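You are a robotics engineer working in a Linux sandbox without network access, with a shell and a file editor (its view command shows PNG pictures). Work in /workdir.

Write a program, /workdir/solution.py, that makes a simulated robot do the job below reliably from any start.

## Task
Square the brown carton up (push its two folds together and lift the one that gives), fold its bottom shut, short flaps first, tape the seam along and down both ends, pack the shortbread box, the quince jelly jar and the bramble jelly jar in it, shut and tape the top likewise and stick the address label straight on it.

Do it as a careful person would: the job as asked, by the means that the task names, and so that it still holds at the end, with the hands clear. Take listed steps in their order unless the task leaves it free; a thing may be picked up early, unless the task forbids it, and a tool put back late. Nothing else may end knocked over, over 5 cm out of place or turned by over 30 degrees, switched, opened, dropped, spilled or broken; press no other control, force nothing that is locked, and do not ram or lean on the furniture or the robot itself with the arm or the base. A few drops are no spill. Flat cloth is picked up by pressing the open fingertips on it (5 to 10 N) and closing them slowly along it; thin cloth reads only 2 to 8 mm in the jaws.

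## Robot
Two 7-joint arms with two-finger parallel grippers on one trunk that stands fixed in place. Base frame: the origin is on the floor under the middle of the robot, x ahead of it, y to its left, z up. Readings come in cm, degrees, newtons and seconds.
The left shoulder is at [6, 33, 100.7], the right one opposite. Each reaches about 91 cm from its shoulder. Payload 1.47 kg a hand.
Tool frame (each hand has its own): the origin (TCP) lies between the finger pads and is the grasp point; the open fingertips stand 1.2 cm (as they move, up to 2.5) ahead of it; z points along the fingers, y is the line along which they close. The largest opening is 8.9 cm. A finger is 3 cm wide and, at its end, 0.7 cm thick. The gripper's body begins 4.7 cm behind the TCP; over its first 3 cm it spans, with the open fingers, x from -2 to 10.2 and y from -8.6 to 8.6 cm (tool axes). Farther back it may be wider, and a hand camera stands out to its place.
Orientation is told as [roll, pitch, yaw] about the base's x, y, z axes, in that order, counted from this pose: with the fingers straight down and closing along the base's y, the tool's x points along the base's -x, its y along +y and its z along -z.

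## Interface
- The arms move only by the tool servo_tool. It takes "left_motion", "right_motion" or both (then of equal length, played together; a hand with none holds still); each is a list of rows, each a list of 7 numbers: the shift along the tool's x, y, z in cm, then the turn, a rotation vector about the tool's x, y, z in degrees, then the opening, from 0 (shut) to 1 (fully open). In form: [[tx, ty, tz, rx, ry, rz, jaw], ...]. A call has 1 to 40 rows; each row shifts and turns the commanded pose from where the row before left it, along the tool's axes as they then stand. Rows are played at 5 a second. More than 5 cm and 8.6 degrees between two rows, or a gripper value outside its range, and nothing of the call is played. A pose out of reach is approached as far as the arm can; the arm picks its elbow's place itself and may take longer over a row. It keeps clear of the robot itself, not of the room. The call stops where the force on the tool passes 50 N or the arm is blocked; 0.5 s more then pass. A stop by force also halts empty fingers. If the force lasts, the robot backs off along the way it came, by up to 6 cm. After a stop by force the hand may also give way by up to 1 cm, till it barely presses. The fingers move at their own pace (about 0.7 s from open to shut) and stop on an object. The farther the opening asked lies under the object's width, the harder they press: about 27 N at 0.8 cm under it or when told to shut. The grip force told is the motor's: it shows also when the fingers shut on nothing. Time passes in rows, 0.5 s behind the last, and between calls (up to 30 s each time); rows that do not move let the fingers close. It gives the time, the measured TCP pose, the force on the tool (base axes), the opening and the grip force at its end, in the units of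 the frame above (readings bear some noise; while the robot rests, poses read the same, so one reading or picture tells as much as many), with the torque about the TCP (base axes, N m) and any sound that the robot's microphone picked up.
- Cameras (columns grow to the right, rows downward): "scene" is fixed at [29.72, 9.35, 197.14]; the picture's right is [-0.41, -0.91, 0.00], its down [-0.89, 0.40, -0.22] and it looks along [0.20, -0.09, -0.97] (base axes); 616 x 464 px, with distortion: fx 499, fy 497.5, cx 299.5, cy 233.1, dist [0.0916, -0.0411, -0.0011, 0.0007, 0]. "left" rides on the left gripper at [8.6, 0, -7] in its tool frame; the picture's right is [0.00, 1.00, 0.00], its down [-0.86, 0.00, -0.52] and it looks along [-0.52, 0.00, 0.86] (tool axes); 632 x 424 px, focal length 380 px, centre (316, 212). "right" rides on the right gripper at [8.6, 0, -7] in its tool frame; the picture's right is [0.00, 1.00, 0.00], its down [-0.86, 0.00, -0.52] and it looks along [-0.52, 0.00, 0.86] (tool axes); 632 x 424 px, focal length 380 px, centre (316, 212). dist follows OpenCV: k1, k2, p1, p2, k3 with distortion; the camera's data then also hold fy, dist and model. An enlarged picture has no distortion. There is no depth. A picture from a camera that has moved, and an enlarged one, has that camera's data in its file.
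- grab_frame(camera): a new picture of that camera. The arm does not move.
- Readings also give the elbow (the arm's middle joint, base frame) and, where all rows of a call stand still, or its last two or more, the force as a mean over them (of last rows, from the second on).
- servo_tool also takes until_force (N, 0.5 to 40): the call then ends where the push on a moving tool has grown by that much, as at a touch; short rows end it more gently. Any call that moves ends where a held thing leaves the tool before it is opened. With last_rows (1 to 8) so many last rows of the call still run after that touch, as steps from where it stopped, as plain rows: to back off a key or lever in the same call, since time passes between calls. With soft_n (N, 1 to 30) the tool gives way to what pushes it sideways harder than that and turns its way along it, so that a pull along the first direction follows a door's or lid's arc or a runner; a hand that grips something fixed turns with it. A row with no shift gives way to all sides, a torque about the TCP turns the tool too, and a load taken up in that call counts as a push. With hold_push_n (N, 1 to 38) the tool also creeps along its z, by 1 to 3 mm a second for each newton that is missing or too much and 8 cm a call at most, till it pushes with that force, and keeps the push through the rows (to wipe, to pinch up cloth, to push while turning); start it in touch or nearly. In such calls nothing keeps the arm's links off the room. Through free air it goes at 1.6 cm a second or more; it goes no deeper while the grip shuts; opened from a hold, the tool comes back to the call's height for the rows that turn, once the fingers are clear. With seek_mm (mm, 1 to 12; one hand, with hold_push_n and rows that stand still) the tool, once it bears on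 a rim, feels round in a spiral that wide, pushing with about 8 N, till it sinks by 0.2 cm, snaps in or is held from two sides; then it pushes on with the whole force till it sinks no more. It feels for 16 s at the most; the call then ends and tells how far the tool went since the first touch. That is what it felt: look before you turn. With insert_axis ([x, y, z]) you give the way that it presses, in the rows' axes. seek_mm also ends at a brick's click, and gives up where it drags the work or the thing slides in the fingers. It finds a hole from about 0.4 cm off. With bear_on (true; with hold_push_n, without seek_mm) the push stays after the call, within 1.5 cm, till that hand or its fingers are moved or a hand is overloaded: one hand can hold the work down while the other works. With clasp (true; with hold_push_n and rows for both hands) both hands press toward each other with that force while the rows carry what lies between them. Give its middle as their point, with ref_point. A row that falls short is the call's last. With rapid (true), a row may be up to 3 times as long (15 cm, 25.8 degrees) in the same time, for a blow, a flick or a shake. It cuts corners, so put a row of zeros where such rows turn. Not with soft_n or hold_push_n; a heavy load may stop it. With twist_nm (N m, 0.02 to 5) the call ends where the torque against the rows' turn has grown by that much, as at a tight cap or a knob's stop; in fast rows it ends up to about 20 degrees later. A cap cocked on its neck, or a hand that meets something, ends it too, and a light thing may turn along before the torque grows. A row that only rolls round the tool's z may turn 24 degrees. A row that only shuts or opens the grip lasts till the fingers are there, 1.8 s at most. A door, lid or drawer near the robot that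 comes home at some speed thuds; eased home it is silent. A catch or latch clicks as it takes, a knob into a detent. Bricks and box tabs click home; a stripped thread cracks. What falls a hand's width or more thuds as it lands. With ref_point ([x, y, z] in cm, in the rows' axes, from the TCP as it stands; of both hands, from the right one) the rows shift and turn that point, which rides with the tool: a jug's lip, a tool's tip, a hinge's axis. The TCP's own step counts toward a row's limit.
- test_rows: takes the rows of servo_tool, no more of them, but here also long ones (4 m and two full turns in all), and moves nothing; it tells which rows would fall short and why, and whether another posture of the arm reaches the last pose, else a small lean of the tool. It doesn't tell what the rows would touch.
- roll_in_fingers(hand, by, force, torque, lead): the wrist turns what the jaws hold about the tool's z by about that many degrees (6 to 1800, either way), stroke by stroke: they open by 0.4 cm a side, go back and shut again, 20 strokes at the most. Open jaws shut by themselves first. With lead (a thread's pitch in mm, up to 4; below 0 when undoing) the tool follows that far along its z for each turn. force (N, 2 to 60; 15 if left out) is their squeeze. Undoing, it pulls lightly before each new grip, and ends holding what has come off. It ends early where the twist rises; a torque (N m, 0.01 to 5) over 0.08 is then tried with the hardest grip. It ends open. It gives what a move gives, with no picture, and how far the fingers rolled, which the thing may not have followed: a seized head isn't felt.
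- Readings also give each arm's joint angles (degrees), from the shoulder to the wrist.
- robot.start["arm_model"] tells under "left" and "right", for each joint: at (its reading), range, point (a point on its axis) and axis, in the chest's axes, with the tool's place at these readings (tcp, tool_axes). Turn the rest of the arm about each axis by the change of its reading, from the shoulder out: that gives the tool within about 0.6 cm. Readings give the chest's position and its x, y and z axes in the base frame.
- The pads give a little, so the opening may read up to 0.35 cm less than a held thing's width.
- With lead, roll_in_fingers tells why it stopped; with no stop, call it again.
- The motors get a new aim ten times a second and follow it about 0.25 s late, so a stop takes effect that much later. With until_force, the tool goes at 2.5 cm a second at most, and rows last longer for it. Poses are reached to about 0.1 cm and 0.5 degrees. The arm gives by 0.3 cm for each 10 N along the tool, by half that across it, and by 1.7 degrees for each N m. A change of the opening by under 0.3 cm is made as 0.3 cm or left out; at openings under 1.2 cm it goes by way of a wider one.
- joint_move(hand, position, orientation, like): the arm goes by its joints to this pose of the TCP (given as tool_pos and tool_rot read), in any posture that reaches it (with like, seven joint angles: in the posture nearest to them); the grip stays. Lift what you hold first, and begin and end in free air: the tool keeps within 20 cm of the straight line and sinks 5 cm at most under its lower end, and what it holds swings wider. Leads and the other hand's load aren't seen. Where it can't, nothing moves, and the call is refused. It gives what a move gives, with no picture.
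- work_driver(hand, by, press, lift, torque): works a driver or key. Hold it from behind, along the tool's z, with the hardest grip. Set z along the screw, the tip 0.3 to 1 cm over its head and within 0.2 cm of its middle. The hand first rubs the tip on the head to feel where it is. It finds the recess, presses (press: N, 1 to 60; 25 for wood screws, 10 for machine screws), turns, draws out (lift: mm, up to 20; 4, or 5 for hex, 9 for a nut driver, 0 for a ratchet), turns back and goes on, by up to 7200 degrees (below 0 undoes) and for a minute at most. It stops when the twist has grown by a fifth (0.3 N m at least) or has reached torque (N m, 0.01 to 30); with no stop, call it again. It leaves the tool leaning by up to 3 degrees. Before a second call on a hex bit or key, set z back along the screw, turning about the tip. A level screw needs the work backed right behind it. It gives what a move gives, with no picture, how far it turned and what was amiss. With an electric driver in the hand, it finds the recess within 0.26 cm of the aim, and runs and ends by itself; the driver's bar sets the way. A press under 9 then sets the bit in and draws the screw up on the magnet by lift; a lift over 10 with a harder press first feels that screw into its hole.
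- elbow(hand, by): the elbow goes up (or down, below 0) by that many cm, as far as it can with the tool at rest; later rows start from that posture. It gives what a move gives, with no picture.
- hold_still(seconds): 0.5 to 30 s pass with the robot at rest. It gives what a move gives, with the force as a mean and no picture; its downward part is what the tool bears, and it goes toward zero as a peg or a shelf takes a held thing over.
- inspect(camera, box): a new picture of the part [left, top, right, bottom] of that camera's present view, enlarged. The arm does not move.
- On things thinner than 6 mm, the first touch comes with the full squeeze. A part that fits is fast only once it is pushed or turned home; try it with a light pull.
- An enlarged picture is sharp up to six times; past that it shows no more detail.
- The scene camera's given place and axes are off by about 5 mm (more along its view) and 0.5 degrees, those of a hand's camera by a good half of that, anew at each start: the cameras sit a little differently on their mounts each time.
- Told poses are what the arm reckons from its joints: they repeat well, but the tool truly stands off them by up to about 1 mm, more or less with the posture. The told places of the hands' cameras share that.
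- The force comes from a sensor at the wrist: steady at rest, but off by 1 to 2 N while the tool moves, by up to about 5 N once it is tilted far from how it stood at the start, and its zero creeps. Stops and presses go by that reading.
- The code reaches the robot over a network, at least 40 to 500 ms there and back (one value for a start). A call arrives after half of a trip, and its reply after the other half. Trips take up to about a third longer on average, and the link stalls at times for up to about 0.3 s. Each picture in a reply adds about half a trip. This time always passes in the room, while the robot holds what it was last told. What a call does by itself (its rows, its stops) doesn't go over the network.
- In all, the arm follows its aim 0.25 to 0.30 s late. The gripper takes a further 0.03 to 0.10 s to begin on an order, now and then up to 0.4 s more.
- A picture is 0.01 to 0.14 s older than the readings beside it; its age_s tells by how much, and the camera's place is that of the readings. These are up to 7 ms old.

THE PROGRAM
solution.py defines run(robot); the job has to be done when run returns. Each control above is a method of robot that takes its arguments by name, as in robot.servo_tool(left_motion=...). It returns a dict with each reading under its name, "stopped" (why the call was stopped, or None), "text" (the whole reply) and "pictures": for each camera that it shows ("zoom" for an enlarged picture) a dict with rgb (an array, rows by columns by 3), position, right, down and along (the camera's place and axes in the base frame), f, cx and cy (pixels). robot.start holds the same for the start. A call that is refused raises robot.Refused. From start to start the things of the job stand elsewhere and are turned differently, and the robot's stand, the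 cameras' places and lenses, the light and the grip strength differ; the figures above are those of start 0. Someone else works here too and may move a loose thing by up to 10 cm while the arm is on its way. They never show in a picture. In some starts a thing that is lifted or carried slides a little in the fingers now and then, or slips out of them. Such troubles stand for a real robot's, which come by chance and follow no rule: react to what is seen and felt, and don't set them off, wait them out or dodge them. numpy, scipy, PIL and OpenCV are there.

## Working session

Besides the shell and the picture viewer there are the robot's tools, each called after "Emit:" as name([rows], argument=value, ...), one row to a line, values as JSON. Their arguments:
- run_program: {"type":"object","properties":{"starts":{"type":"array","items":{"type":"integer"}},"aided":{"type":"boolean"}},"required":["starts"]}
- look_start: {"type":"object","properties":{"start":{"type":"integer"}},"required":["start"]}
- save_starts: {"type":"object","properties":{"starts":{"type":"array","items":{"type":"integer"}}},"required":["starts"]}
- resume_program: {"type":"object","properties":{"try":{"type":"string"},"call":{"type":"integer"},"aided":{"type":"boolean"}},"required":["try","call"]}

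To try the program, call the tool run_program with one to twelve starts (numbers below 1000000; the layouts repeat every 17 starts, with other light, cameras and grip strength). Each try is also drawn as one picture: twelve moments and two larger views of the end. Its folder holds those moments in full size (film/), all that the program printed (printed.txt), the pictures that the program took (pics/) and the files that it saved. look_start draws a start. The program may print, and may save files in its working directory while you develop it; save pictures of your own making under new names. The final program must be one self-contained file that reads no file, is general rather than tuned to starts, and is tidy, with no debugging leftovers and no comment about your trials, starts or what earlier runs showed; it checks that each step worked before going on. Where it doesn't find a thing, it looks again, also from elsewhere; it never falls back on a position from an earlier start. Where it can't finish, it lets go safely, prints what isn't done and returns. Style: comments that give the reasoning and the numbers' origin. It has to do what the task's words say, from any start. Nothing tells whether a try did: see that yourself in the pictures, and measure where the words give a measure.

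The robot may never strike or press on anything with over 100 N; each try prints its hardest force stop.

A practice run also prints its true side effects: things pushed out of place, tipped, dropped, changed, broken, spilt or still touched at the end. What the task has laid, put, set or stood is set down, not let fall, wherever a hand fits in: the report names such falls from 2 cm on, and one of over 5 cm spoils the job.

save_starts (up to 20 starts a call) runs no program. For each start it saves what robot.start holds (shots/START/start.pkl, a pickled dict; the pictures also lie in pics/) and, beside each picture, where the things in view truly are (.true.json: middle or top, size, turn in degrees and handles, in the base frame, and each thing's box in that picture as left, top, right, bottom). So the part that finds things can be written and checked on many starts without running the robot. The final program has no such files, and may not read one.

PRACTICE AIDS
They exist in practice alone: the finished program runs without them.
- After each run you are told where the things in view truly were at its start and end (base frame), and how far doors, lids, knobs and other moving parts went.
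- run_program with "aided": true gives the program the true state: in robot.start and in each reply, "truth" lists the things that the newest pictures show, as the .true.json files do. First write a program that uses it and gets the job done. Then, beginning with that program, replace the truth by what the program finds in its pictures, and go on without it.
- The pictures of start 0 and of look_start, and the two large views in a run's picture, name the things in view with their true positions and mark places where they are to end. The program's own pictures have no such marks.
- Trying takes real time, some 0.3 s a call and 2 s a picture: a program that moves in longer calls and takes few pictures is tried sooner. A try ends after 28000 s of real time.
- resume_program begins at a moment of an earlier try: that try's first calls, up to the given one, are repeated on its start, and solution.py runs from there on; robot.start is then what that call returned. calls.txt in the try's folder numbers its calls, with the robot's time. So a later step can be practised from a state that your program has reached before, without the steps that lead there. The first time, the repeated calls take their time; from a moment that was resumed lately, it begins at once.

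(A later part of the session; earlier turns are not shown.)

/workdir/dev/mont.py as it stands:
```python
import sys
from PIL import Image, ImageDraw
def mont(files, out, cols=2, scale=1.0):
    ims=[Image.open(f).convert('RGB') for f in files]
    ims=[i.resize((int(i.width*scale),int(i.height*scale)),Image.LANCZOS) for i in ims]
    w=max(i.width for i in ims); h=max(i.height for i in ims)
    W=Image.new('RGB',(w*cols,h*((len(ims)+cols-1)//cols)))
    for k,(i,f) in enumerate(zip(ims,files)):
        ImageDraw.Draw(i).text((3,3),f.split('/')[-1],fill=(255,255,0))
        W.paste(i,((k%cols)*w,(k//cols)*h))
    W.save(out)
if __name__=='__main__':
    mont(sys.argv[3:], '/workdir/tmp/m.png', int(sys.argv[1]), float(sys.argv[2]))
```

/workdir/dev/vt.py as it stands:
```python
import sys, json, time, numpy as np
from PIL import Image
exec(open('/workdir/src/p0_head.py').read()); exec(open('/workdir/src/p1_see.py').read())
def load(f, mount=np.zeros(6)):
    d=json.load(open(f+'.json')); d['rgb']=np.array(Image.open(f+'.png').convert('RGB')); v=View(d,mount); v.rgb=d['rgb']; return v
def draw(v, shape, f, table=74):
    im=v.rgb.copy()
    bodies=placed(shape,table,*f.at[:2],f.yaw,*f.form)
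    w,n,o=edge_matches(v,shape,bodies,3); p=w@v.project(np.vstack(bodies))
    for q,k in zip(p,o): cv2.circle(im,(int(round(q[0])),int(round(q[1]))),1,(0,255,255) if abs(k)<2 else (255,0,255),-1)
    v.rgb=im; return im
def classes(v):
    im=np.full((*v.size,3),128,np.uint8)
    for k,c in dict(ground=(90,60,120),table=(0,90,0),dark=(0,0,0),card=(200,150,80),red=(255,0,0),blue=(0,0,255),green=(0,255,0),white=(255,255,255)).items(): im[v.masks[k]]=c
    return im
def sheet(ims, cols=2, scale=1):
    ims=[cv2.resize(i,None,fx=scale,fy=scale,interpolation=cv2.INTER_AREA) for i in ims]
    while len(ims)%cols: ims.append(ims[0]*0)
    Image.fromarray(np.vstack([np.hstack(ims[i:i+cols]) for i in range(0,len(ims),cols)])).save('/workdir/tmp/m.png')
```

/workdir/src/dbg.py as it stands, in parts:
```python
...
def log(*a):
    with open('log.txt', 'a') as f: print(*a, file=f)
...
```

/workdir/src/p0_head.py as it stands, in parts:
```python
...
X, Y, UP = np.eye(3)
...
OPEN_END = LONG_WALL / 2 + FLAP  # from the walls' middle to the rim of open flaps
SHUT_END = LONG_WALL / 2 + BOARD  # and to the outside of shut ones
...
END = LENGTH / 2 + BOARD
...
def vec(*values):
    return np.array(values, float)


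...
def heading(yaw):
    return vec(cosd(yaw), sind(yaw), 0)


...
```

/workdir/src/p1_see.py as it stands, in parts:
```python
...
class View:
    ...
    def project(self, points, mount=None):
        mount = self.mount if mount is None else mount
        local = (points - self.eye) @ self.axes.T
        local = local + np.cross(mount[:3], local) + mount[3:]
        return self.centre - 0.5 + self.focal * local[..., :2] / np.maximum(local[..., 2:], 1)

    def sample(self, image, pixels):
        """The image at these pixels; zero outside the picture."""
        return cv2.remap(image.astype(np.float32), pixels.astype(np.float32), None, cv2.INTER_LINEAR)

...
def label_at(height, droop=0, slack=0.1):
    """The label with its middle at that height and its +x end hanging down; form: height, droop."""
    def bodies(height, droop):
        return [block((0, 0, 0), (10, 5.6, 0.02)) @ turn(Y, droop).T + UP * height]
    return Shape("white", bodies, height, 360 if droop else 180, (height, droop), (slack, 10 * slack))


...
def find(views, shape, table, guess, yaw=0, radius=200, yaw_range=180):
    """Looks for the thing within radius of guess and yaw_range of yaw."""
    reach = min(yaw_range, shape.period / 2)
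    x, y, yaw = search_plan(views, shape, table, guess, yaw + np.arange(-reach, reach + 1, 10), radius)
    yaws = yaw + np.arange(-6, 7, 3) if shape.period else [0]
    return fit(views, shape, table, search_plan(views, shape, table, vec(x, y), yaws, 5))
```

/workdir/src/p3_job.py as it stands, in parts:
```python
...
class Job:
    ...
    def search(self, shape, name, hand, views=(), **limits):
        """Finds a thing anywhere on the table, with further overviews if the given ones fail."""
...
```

```bash
cd /workdir; cat src/dbg.py src/x2.py src/x3.py src/mk src/lg
```

```text
# ======================= development overlay =======================
import json, pickle, base64, traceback, time
from PIL import Image
FIRST, LAST, STATE = 0, 99, None
#CONFIG
def log(*a):
    with open('log.txt', 'a') as f: print(*a, file=f)
class Spy:
    def __init__(s, r): s.r = r; s.start = r.start; s.Refused = r.Refused; s.n = 0; s.T = {}; s.pic = 0; s.t = 0
    def __getattr__(s, name):
        def call(**kw):
            import sys
            fr = sys._getframe(1); who = []
            while fr and len(who) < 2:
                if fr.f_code.co_name not in ('move', 'go', 'shift', 'grip', 'approach', 'picture', 'look', 'travel', 'ready', '<listcomp>', '<lambda>', 'roll', 'press'): who.append(f'{fr.f_code.co_name}:{fr.f_lineno}')
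                fr = fr.f_back
            try: r = getattr(s.r, name)(**kw)
            except s.Refused as e: s.n += 1; log(s.n, 'REFUSED', name, who, e); raise
            s.n += 1; f = lambda a, n=1: ','.join(f'{x:.{n}f}' for x in a)
            if name == 'grab_frame':
                p = r['pictures'][kw['camera']]; nm = f'v{s.n:03d}_{kw["camera"]}'
                json.dump({k: (v.tolist() if hasattr(v, 'tolist') else v) for k, v in p.items() if k != 'rgb'} | {'truth': r.get('truth')}, open(nm + '.json', 'w')); Image.fromarray(p['rgb']).save(nm + '.png')
                s.T.update({t['name']: t for t in r.get('truth') or []}); log(s.n, 'PIC', nm, who[0])
                return r
            hands = [h for h in HANDS if h + '_motion' in kw or kw.get('hand') == h]
            extra = [l[:150] for l in r['text'].split('\n') if not l.startswith(('left_', 'right_', 'chest', 't:', 'left joints', 'right joints', 'stops so far', 'hardest'))]
            log(s.n, f"[{r['t']:.0f}]", who[0], *[f"{h[0].upper()} {f(r[h+'_tool_pos'])} F {f(r[h+'_ft_force'], 0)} w{r[h+'_grip_width']:.1f} j {f(r[h+'_joint angles'], 0)}" for h in hands], *[e.replace('the force on the tool changed by as much as was asked; the commanded pose now is', 'TOUCH').replace('; the commanded pose is now the measured one', '') for e in extra])
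            return r
        return call
_find, _fit = find, fit
SPY = None
def fit(views, shape, table, pose, *a, **kw):
    r = _fit(views, shape, table, pose, *a, **kw)
    log('   FIT', shape.colour, f'lv{shape.level:.1f}', np.round(shape.form[:3], 0).tolist(), '->', np.round(r.at[:2], 2).tolist(), round(r.yaw, 1), np.round(r.form, 1 if len(r.form) < 5 else 0).tolist(), f'm{r.match:.2f}')
    return r
_see = Job.see_carton
def see(self, *shapes):
    try: return _see(self, *shapes)
    finally:
        c = SPY.T.get('brown carton')
        if c: log('   TRUE', c['centre'], c['yaw'], c['tilt'], *[''.join(w[0] for w in k.split()[2:]) + f"={t['now']:.0f}" for k, t in sorted(SPY.T.items()) if 'now' in t and abs(t['now']) > 2.5])
        SPY.T.clear()
Job.see_carton = see
_wd = Job.withdraw
def wd(self):
    import sys
    e = sys.exc_info()[1]
    if e: log('!! ', type(e).__name__, e, [f'{f.name}:{f.lineno}' for f in traceback.extract_tb(e.__traceback__)][-4:])
    _wd(self)
Job.withdraw = wd
_steps = Job.steps
def dump(job):
    d = dict(table=job.table, mounts=job.mounts, free=np.packbits(job.free).tobytes(), goods={g.name: tuple(f) for g, f in job.goods.items()}, **{k: tuple(getattr(job, k)) for k in ('carton', 'gun', 'label')})
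    d['extra'] = {k: tuple(v) for k, v in vars(job).items() if isinstance(v, Found) and k not in d}
    return base64.b85encode(__import__('zlib').compress(pickle.dumps(d))).decode()
def restore(job, text):
    d = pickle.loads(__import__('zlib').decompress(base64.b85decode(text)))
    job.table, job.mounts = d['table'], d['mounts']
    job.free = np.unpackbits(np.frombuffer(d['free'], np.uint8)).reshape(len(PLAN_X), -1) > 0
    job.goods = {g: Found(*d['goods'][g.name]) for g in GOODS if g.name in d['goods']}
    for k in ('carton', 'gun', 'label'): setattr(job, k, Found(*d[k]))
    for k, v in d['extra'].items(): setattr(job, k, Found(*v))
    for h in HANDS: job.arms.aim[h] = job.arms.aim[h]._replace(jaw=min(1, job.arms.width(h) / STROKE))
def steps(self):
    if STATE: restore(self, STATE[0]); SPY.n = STATE[1]
    def wrapped(i, name, f):
        def g():
            log('=====', i, name, 'call', SPY.n)
            if i: open(f'state{i}.txt', 'w').write(repr((dump(self), SPY.n)))
            f()
            if i == LAST: open(f'state{i+1}.txt', 'w').write(repr((dump(self), SPY.n)))
            if i == 1: log('   MOUNTS', round(self.table, 2), *[(np.degrees(m[:3]).round(2).tolist(), m[3:].round(2).tolist()) for m in self.mounts.values()])
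        return name, g
    return [wrapped(i, *s) for i, s in enumerate(_steps(self)) if FIRST <= i <= LAST]
Job.steps = steps
_run = run
def run(robot):
    global SPY
    SPY = Spy(robot); _run(SPY); log('===== end', SPY.n)
_ha = Job.see_handle
def ha(self):
    a = _ha(self); P = self.arms.measured('right'); t = SPY.T.get('red tape gun')
    log('   HANDLE', np.round(a, 2).tolist(), t and np.concatenate([P.axes.T @ (vec(*c) - P.at) for c in (t['centre'], t['handles'][0])]).round(1).tolist()); return a
Job.see_handle = ha
# logs the held thing's true pose in the hand after each call
_move = Arms.move
HELD = {}
def move(self, *a, **o):
    hand = self.carrying
    try: return _move(self, *a, **o)
    finally:
        if hand and hand in o:
            r = SPY.r.grab_frame(camera=hand); SPY.n += 1; P = self.measured(hand)
            ts = [t for t in r.get('truth') or [] if any(k in t['name'] for k in ('gun', 'jar', 'box', 'address'))]
            if ts:
                t = min(ts, key=lambda t: np.linalg.norm(vec(*(t.get('handles') or [t['centre']])[0]) - P.at))
                q = np.concatenate([P.axes.T @ (vec(*c) - P.at) for c in [t['centre']] + (t.get('handles') or [])[:1]])
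                old = HELD.get(t['name'])
                if old is None or len(old) != len(q) or abs(q - old).max() > 0.35 or not self.carrying:
                    HELD[t['name']] = q; log('   HELD', SPY.n, t['name'], np.round(q, 1).tolist(), 'tilt', t['tilt'], t['centre'], t['yaw'])
Arms.move = move
# pick up a fallen gun, then go on with taping
_st = Job.steps
def steps(self):
    st = _st(self); self.gun_home = self.gun
    def f():
        self.attempt(lambda: (self.pick_gun(), self.return_gun()))
    return [('x', f)] + st
Job.steps = steps
#!/usr/bin/env python3
"""mk [final] | mk [last=N] [from=RUNDIR:N] [extra.py]"""
import sys, os, glob, py_compile
os.chdir('/workdir/src')
s = ''.join(open(f).read() for f in sorted(glob.glob('p[0-9]_*.py')))
if 'final' not in sys.argv:
    cfg = ''; extra = ''
    for a in sys.argv[1:]:
        if a.startswith('last='): cfg += f'LAST = {a[5:]}\n'
        elif a.startswith('from='):
            *d, n = a[5:].split(':'); d = glob.glob('/workdir/runs/' + ('_start'.join(d) if len(d) > 1 else d[0] + '*'))[0]; st = open(f'{d}/state{n}.txt').read()
            cfg += f'FIRST = {n}\nSTATE = {st}\n'; print(os.path.basename(d), 'call', eval(st)[1])
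        else: extra += open(a).read()
    s += open('dbg.py').read().replace('#CONFIG\n', cfg) + extra
open('/workdir/solution.py', 'w').write(s); py_compile.compile('/workdir/solution.py', doraise=True)
#!/bin/bash
# lg RUN [pattern] : summary of a run's log; lg RUN from to : calls
d=/workdir/runs/${1/:/_start}; [ -d "$d" ] || d=$(ls -d /workdir/runs/$1* | tail -1)
if [[ "$2" =~ ^[0-9]+$ ]]; then awk -v a=$2 -v b=$3 '$1 ~ /^[0-9]+$/ {n=$1} n>=a && n<=b' $d/log.txt | if [ -z "$4" ]; then sed -E 's/ j [-0-9,]+//g'; else cat; fi | cut -c1-230
else grep -E "${2:-=====|FIT|TRUE|!!|MOUNT|REFUSED|leant|reach|blocked|limit|thud}" $d/log.txt | sed -E 's/ j [-0-9,]+//g' | cut -c1-230; fi
```

```bash
cd /workdir; cat > tmp/t2.py <<'E'
exec(open('/workdir/dev/vt.py').read())
import pickle,base64,zlib,glob
def mounts(f):
    d=pickle.loads(zlib.decompress(base64.b85decode(eval(open(f).read())[0]))); return d['mounts'],d['table']
m,table=mounts('/workdir/runs/078_start3/state7.txt')
v=load('/workdir/runs/078_start3/v662_left',m['left'])
sh=label_at(16,35,0.5)
f=find([v],sh,table,vec(58.6,4.4,91),90,6,30); print(f)
a=classes(v); 
sheet([draw(v,sh,f,table),a])
E
python tmp/t2.py; ls runs/077*; grep -n "FIT white" runs/077*/log.txt
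```

```text
Found(at=array([58.39116713,  3.92719938, 74.09413601]), yaw=np.float64(89.75004450862718), form=array([16.19237847, 36.16948617]), match=np.float64(0.4975410235185275))
calls.txt
film
film.png
log.txt
pics
printed.txt
solution.py
state7.txt
v621_left.json
v621_left.png
v624_right.json
v624_right.png
v627_left.json
v627_left.png
v630_right.json
v630_right.png
v641_left.json
v641_left.png
v701_left.json
v701_left.png
v705_right.json
v705_right.png
v708_left.json
v708_left.png
15:   FIT white lv9.8 [10.0, 0.0] -> [53.0, 5.5] 143.5 [9.8, 0.0] m0.00
21:   FIT white lv7.5 [8.0, 0.0] -> [65.32, -68.84] -4.4 [7.6, -0.5] m1.00
33:   FIT white lv16.0 [16.0, 35.0] -> [58.73, -5.24] 89.7 [16.6, 35.3] m1.00
104:   FIT white lv9.8 [10.0, 0.0] -> [58.68, -5.19] 90.1 [9.7, 0.6] m1.00
```

View /workdir/tmp/m.png

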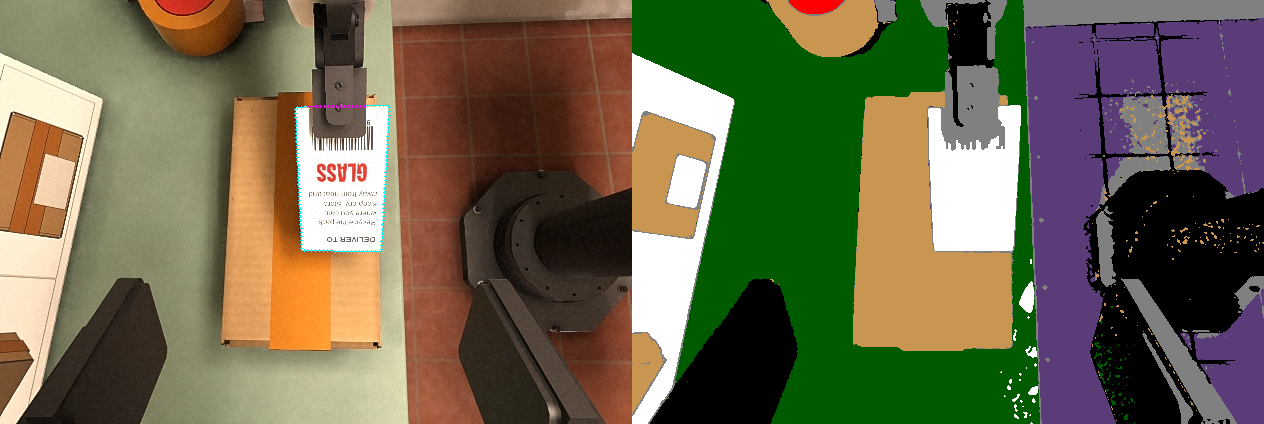

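```bash
cd /workdir; src/lg 078 655 664 j | cut -c1-200; python dev/mont.py 2 1 runs/078_start3/v199_left.png runs/078_start3/v538_left.png; src/lg 078 "missed" ; grep -n "missed" runs/078_start3/log.txt | head -2
```

```text
655 [1248] take_label:1514 R 60.2,-37.5,100.7 F -0,-1,-1 w0.0 j -4,4,6,150,17,-45,82
   HELD 656 address label [-0.2, 0.8, 5.5] tilt 31 [65.0, -38.1, 98.1] -100.0
657 [1251] lay_label:1535 R 52.6,-21.2,101.2 F -0,-1,-1 w0.0 j -14,8,-3,135,-88,-57,132
659 [1253] lay_label:1536 L 59.4,12.2,104.0 F -0,-0,0 w8.9 j -60,53,93,104,-20,55,-61
660 [1256] lay_label:1539 R 58.6,-0.9,93.0 F 0,-2,-1 w0.0 j 6,55,4,69,-110,-68,151
662 PIC v662_left lay_label:1540
   FIT card lv4.9 [90, 90, 90] -> [61.63, 4.38] -90.2 [91.0, 88.0, 90.0, 90.0, 90.0, 90.0, 90.0, 90.0, 90.0] m0.93
   FIT white lv16.0 [16.0, 35.0] -> [58.39, 3.93] 89.7 [16.2, 36.2] m0.50
!!  Setback the label is not in the fingers ['achieve:784', 'action:1594', 'lay_label:1551']
663 [1259] withdraw:816 R 58.6,-4.6,102.2 F -0,-1,-0 w0.0 j 5,48,0,64,-112,-76,161
664 [1262] withdraw:821 L 55.0,31.1,106.0 F 0,0,0 w8.9 j -2,2,4,99,-0,79,2
!!  Setback the fingers missed the shortbread box ['achieve:784', '<lambda>:1635', 'pack:987', 'pick:945']
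206:!!  Setback the fingers missed the shortbread box ['achieve:784', '<lambda>:1635', 'pack:987', 'pick:945']
```

View /workdir/tmp/m.png

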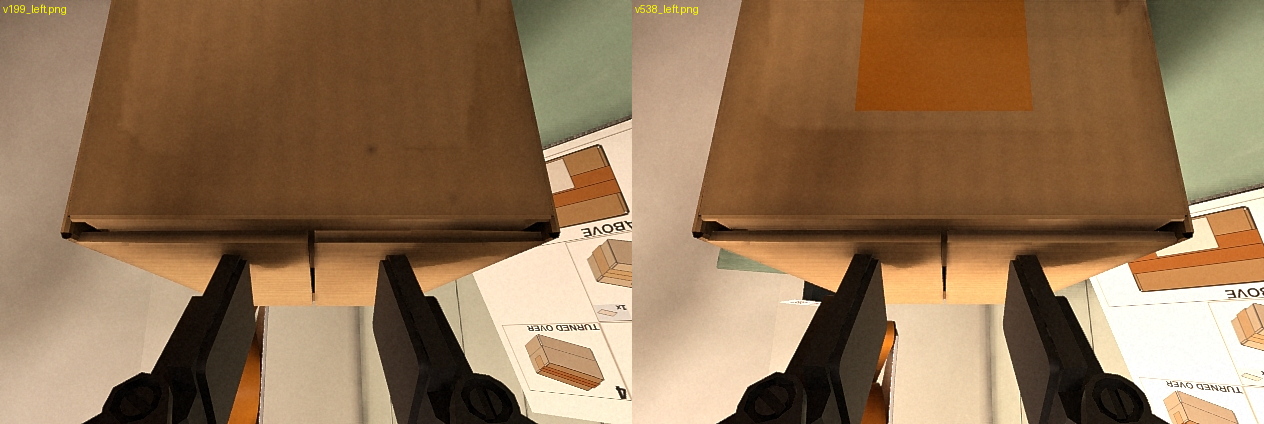

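```bash
cd /workdir; sed -n 190,225p runs/078_start3/log.txt | sed -E 's/ j [-0-9,]+//g' | cut -c1-200; cat runs/078_start3/printed.txt | cut -c1-300
```

```text
   FIT card lv4.9 [90, 0, 0] -> [61.1, 4.21] -89.8 [91.0, 3.0, 4.0, 3.0, 3.0, 90.0, 90.0, 90.0, 90.0] m0.92
   TRUE [67.2, 4.3, 78.7] -90.0 90 bbf=90 bw=90 lbf=90 lw=90 rbf=90 rw=90
346 [646] is_packed:970 L 54.3,5.7,107.3 F -0,0,0 w8.9
347 PIC v347_left is_packed:970
348 [648] is_packed:970 L 55.0,31.0,106.0 F -0,-0,0 w8.9
   FIT card lv4.9 [90, 0, 0] -> [61.1, 4.21] -89.8 [91.0, 3.0, 4.0, 3.0, 3.0, 90.0, 90.0, 90.0, 90.0] m0.92
   TRUE [67.2, 4.3, 78.7] -90.0 90 bbf=90 bw=90 lbf=90 lw=90 rw=90
349 [649] hover:922 L 55.0,31.0,106.0 F -0,0,-0 w8.9
350 [652] hover:923 L 71.5,39.3,100.1 F -0,-0,-0 w8.9
351 [653] hover:924 L 72.7,39.7,88.2 F -0,0,-0 w8.9
352 PIC v352_left hover:926
   FIT green lv3.0 [] -> [72.39, 39.23] 93.9 [] m1.00
353 [655] pick:940 L 72.4,39.4,86.2 F -0,0,-0 w7.6
354 [658] pick:941 L 72.3,39.3,79.2 F 0,-0,0 w7.6
355 [660] pick:942 L 72.3,39.3,79.2 F -0,0,0 w3.9
356 [661] pick:944 L 72.3,39.3,79.2 F -0,0,0 w8.9
!!  Setback the fingers missed the shortbread box ['achieve:784', '<lambda>:1635', 'pack:987', 'pick:945']
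357 [664] withdraw:816 L 70.7,39.2,102.1 F -0,0,0 w8.9
358 [667] withdraw:821 L 55.0,31.0,106.0 F -0,-0,0 w8.9
359 [668] is_packed:970 L 54.3,5.7,107.3 F 0,0,0 w8.9
360 PIC v360_left is_packed:970
361 [670] is_packed:970 L 55.0,31.0,106.0 F 0,2,-0 w8.9
362 [672] see_carton:738 L 43.7,17.3,109.7 F -0,0,1 w8.9
363 PIC v363_left see_carton:738
364 [675] see_carton:738 L 55.0,31.0,106.0 F -0,0,0 w8.9
365 [677] see_carton:738 R 43.8,-8.9,109.7 F -0,-1,-0 w8.9
366 PIC v366_right see_carton:738
367 [680] see_carton:738 R 55.0,-30.9,106.1 F -1,0,-0 w8.9
   FIT card lv4.9 [90, 0, 0] -> [61.11, 4.22] -89.8 [91.0, 3.0, 3.0, 3.0, 3.0, 90.0, 90.0, 90.0, 90.0] m0.92
   TRUE [67.2, 4.3, 78.7] -90.0 90 bbf=90 bw=90 fbf=90 lbf=90 lw=90 rbf=90 rw=90
368 [682] hover:922 L 55.0,31.0,106.0 F 0,0,0 w8.9
369 [685] hover:923 L 71.5,39.2,100.1 F -0,0,0 w8.9
370 [687] hover:924 L 72.4,39.3,88.2 F -0,0,0 w8.9
371 PIC v371_left hover:926
   FIT green lv3.0 [] -> [80.67, 37.32] -79.9 [] m0.99
372 [690] hover:922 L 72.4,39.1,98.1 F -0,0,0 w8.9
Stopped, since the right arm finds no way: it found no way there; nothing moved. Not done: sticking the label on.
```

```bash
cd /workdir; grep -n -E "snap|rip" runs/078_start3/log.txt | sed -E 's/ j [-0-9,]+//g' | cut -c1-170 | tail -32; python dev/mont.py 2 1 $(ls runs/078_start3/v6[23]*_*.png | head -4); ls runs/078_start3/v6[0-4]*.png
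```

```text
66:210 [399] bear:1373 R 78.1,-25.8,93.0 F 2,-4,-4 w2.2 heard: rip
68:214 [401] run_tape:1400 R 77.7,-25.9,94.7 F 3,-4,-5 w2.2 heard: rip
70:218 [404] run_tape:1404 R 77.4,-25.9,96.4 F 2,-4,-5 w2.2 heard: rip
71:220 [412] run_tape:1407 R 72.1,-16.9,107.0 F 0,-1,6 w2.3 heard: rip, rip
72:221 [418] run_tape:1407 R 68.3,-10.7,111.1 F -0,0,-2 w2.2 heard: rip
76:229 [423] run_tape:1410 R 63.5,-2.8,111.5 F 0,-1,6 w2.2 heard: rip, rip
77:231 [426] run_tape:1410 R 60.3,2.3,111.4 F 1,-1,6 w2.2 heard: rip, rip
81:237 [435] run_tape:1418 R 56.5,8.5,111.5 F -1,-1,6 w2.2 heard: rip
82:239 [442] run_tape:1419 R 47.2,23.9,100.1 F 1,-1,2 w2.2 heard: rip, rip
92:250 [455] run_tape:1427 R 46.4,24.9,100.1 F 0,-0,1 w2.2 heard: rip
95:256 [461] bear:1373 R 44.6,27.8,94.5 F -3,5,-4 w2.2 heard: rip
97:260 [463] run_tape:1432 R 44.6,27.7,91.9 F -4,5,-4 w2.2 heard: rip
101:268 [472] run_tape:1437 R 50.1,19.0,103.9 F -1,1,-4 w2.2 heard: snap
438:547 [1047] bear:1373 R 79.2,-24.0,89.7 F 2,-4,-4 w2.2 heard: rip
441:553 [1051] run_tape:1400 R 78.4,-24.3,91.5 F 2,-5,-5 w2.2 heard: rip
443:557 [1053] run_tape:1404 R 77.9,-24.6,93.2 F 2,-5,-5 w2.2 heard: rip
444:559 [1062] run_tape:1407 R 71.3,-15.1,103.1 F -0,-2,6 w2.2 heard: rip, rip
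445:560 [1066] run_tape:1407 R 68.5,-10.6,105.4 F -1,-2,-5 w2.2 heard: rip
448:566 [1070] run_tape:1410 R 63.7,-2.6,105.7 F 0,-2,3 w2.2 heard: rip, rip
449:568 [1073] run_tape:1410 R 60.5,2.5,105.7 F 0,-2,5 w2.2 heard: rip, rip
451:571 [1080] run_tape:1418 R 56.8,8.5,105.7 F -0,-1,4 w2.2 heard: rip, rip
452:573 [1087] run_tape:1419 R 47.3,23.8,94.7 F 0,-2,-0 w2.2 heard: rip
462:584 [1102] run_tape:1427 R 46.7,24.7,94.6 F -0,-1,1 w2.2 heard: rip
464:588 [1107] bear:1373 R 44.8,27.8,89.1 F -2,1,-4 w2.2 heard: rip
466:592 [1109] run_tape:1432 R 44.8,27.7,87.8 F -4,5,-4 w2.2 heard: rip
467:594 [1110] run_tape:1432 R 44.7,27.7,86.6 F -4,5,-4 w2.2 heard: rip
468:596 [1114] run_tape:1437 R 47.4,23.6,94.2 F -0,-0,-5 w2.2 heard: snap, rip, snap, rip, snap, rip, snap, rip
471:601 [1125] run_tape:1442 R 57.2,7.6,114.8 F -1,-0,-5 w2.2 heard: snap
runs/078_start3/v615_right.png
runs/078_start3/v618_left.png
runs/078_start3/v621_right.png
runs/078_start3/v632_left.png
runs/078_start3/v636_right.png
runs/078_start3/v639_left.png
runs/078_start3/v642_right.png
runs/078_start3/v645_left.png
runs/078_start3/v648_right.png
```

View /workdir/tmp/m.png

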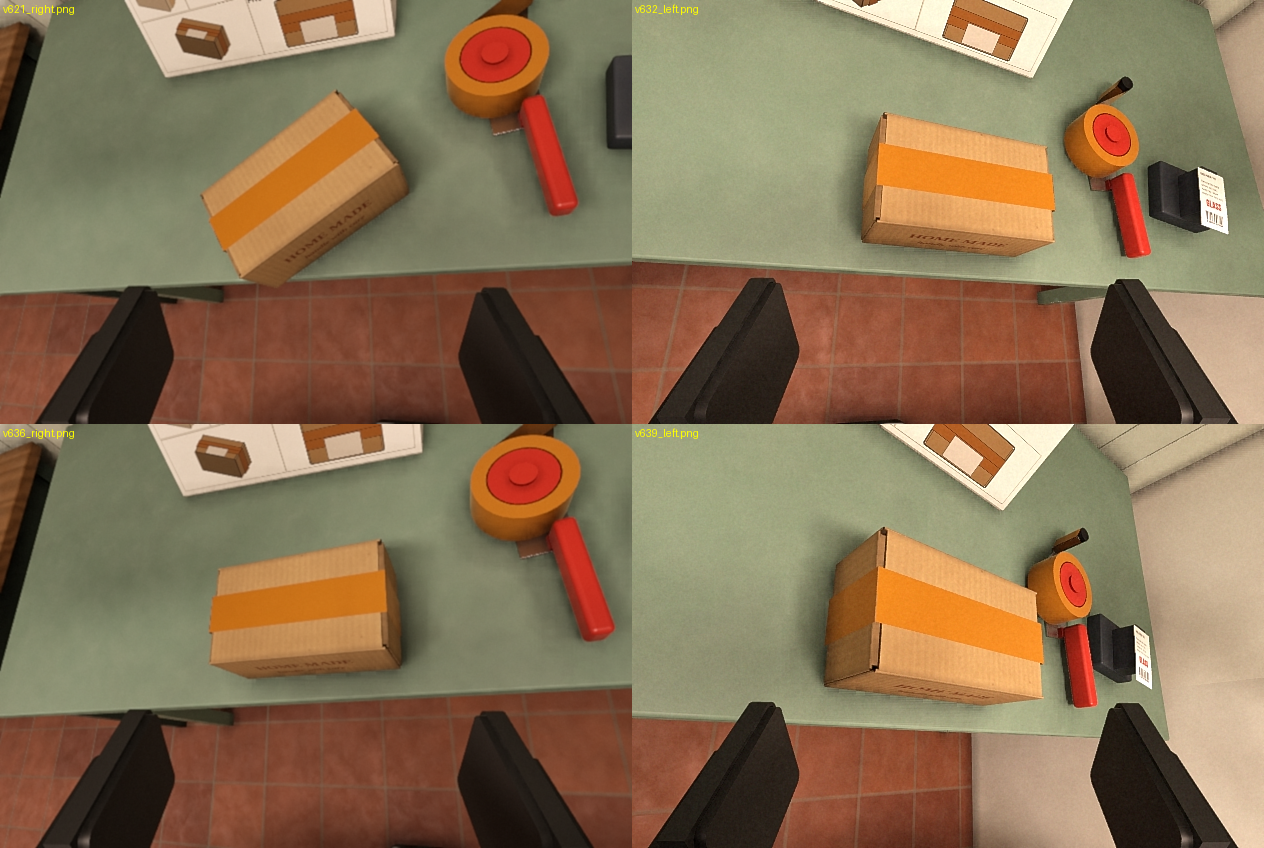

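```bash
cd /workdir; grep -n "tape_holds" runs/078_start3/log.txt | grep PIC; grep -n -B8 "PIC.*tape_holds" runs/078_start3/log.txt | grep -E "FIT|TRUE" | cut -c1-120; cat > tmp/t2.py <<'E'
exec(open('/workdir/dev/vt.py').read())
import pickle,base64,zlib,glob,re
def mounts(f):
    d=pickle.loads(zlib.decompress(base64.b85decode(eval(open(f).read())[0]))); return d['mounts'],d['table']
run=sys.argv[1]
m,table=mounts(sorted(glob.glob(run+'/state*.txt'))[-1])
c=None
for l in open(run+'/log.txt'):
    g=re.search(r'FIT card lv([\d.]+) \[90, 90, 90\] -> \[(.*?)\] (\S+)',l)
    if g: c=(float(g[1]),eval(g[2]),float(g[3]))
    g=re.search(r'PIC (v\d+_(\w+)) tape_holds',l)
    if g and c:
        v=load(run+'/'+g[1],m[g[2]]); foot=SHUT_END if c[0]<6 else OPEN_END
        top=vec(*c[1],table+foot+SHUT_END); out=heading(c[2])*(1 if g[2]=='right' else -1)
        zs=np.arange(0.5,9.6,0.25)
        o=v.sample(v.red-v.blue,v.project(np.array([[top+out*END-UP*z for z in zs]])))[0]
        print(g[1],c[0],' '.join(f'{z:.2f}' for z,a,b in zip(zs,o,o[1:]) if abs(a-b)>0.2), o[[0,-1]].round(1))
E
python tmp/t2.py runs/078_start3
```

```text
12:160 PIC v160_left tape_holds:1449
15:163 PIC v163_right tape_holds:1449
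145:311 PIC v311_left tape_holds:1449
148:314 PIC v314_right tape_holds:1449
386:499 PIC v499_left tape_holds:1449
389:502 PIC v502_right tape_holds:1449
512:639 PIC v639_left tape_holds:1449
515:642 PIC v642_right tape_holds:1449
8-   FIT card lv10.6 [90, 50, 86] -> [60.7, 3.56] -89.2 [89.0, 52.0, 86.0, 51.0, 87.0, 2.0, -0.0, 0.0, -0.0] m0.91
9-   FIT card lv10.6 [90, 90, 90] -> [60.78, 3.54] -89.3 [89.0, 90.0, 90.0, 90.0, 90.0, 2.0, 0.0, 0.0, -0.0] m0.84
10-   TRUE [54.6, 3.7, 84.6] -90.0 90 bbf=52 bw=91 fbf=47 lbf=87 lw=89 rbf=87 rw=89
141-   FIT card lv10.6 [90, 50, 86] -> [61.38, 4.34] -90.1 [90.0, 79.0, 86.0, 55.0, 82.0, 1.0, -0.0, 0.0, -0.0] m0.90
142-   FIT card lv10.6 [90, 90, 90] -> [61.45, 4.36] -90.0 [90.0, 86.0, 90.0, 87.0, 90.0, 1.0, -0.0, 0.0, 0.0] m0.92
143-   TRUE [55.2, 4.4, 84.6] -90.0 90 bbf=90 bw=90 fbf=90 lbf=90 lw=90 rbf=90 rw=90
380-   FIT red lv5.0 [] -> [63.12, -26.7] 4.6 [] m1.00
382-   FIT card lv4.9 [90, 50, 86] -> [60.94, 3.84] -89.2 [90.0, 55.0, 87.0, 54.0, 87.0, 90.0, 90.0, 90.0, 90.0] m0.92
383-   FIT card lv4.9 [90, 90, 90] -> [61.05, 3.83] -89.3 [91.0, 90.0, 90.0, 92.0, 90.0, 90.0, 90.0, 90.0, 90.0] m0.87
384-   TRUE [67.3, 4.0, 78.7] -90.0 90 btf=47 bw=90 ftf=51 ltf=86 lw=90 rbf=90 rtf=86 rw=90
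508-   FIT card lv4.9 [90, 50, 86] -> [61.58, 4.45] -90.3 [91.0, 53.0, 80.0, 69.0, 83.0, 90.0, 90.0, 90.0, 90.0] m0.88
509-   FIT card lv4.9 [90, 90, 90] -> [61.63, 4.47] -90.3 [90.0, 88.0, 90.0, 89.0, 90.0, 90.0, 90.0, 90.0, 90.0] m1.00
510-   TRUE [67.9, 4.5, 78.7] -90.0 90 bbf=90 btf=90 bw=90 fbf=90 ftf=90 lbf=90 ltf=90 lw=90 rtf=90 rw=90
v160_left 10.6  [0.6 0.7]
v163_right 10.6  [0.7 0.8]
v311_left 10.6 6.25 [1.4 0.7]
v314_right 10.6 0.50 6.00 [1.3 0.8]
v499_left 4.9 4.00 [0.6 1.3]
v502_right 4.9 3.75 9.25 [0.7 0.8]
v639_left 4.9  [1.2 1.1]
v642_right 4.9 0.50 9.25 [1.3 0.8]
```

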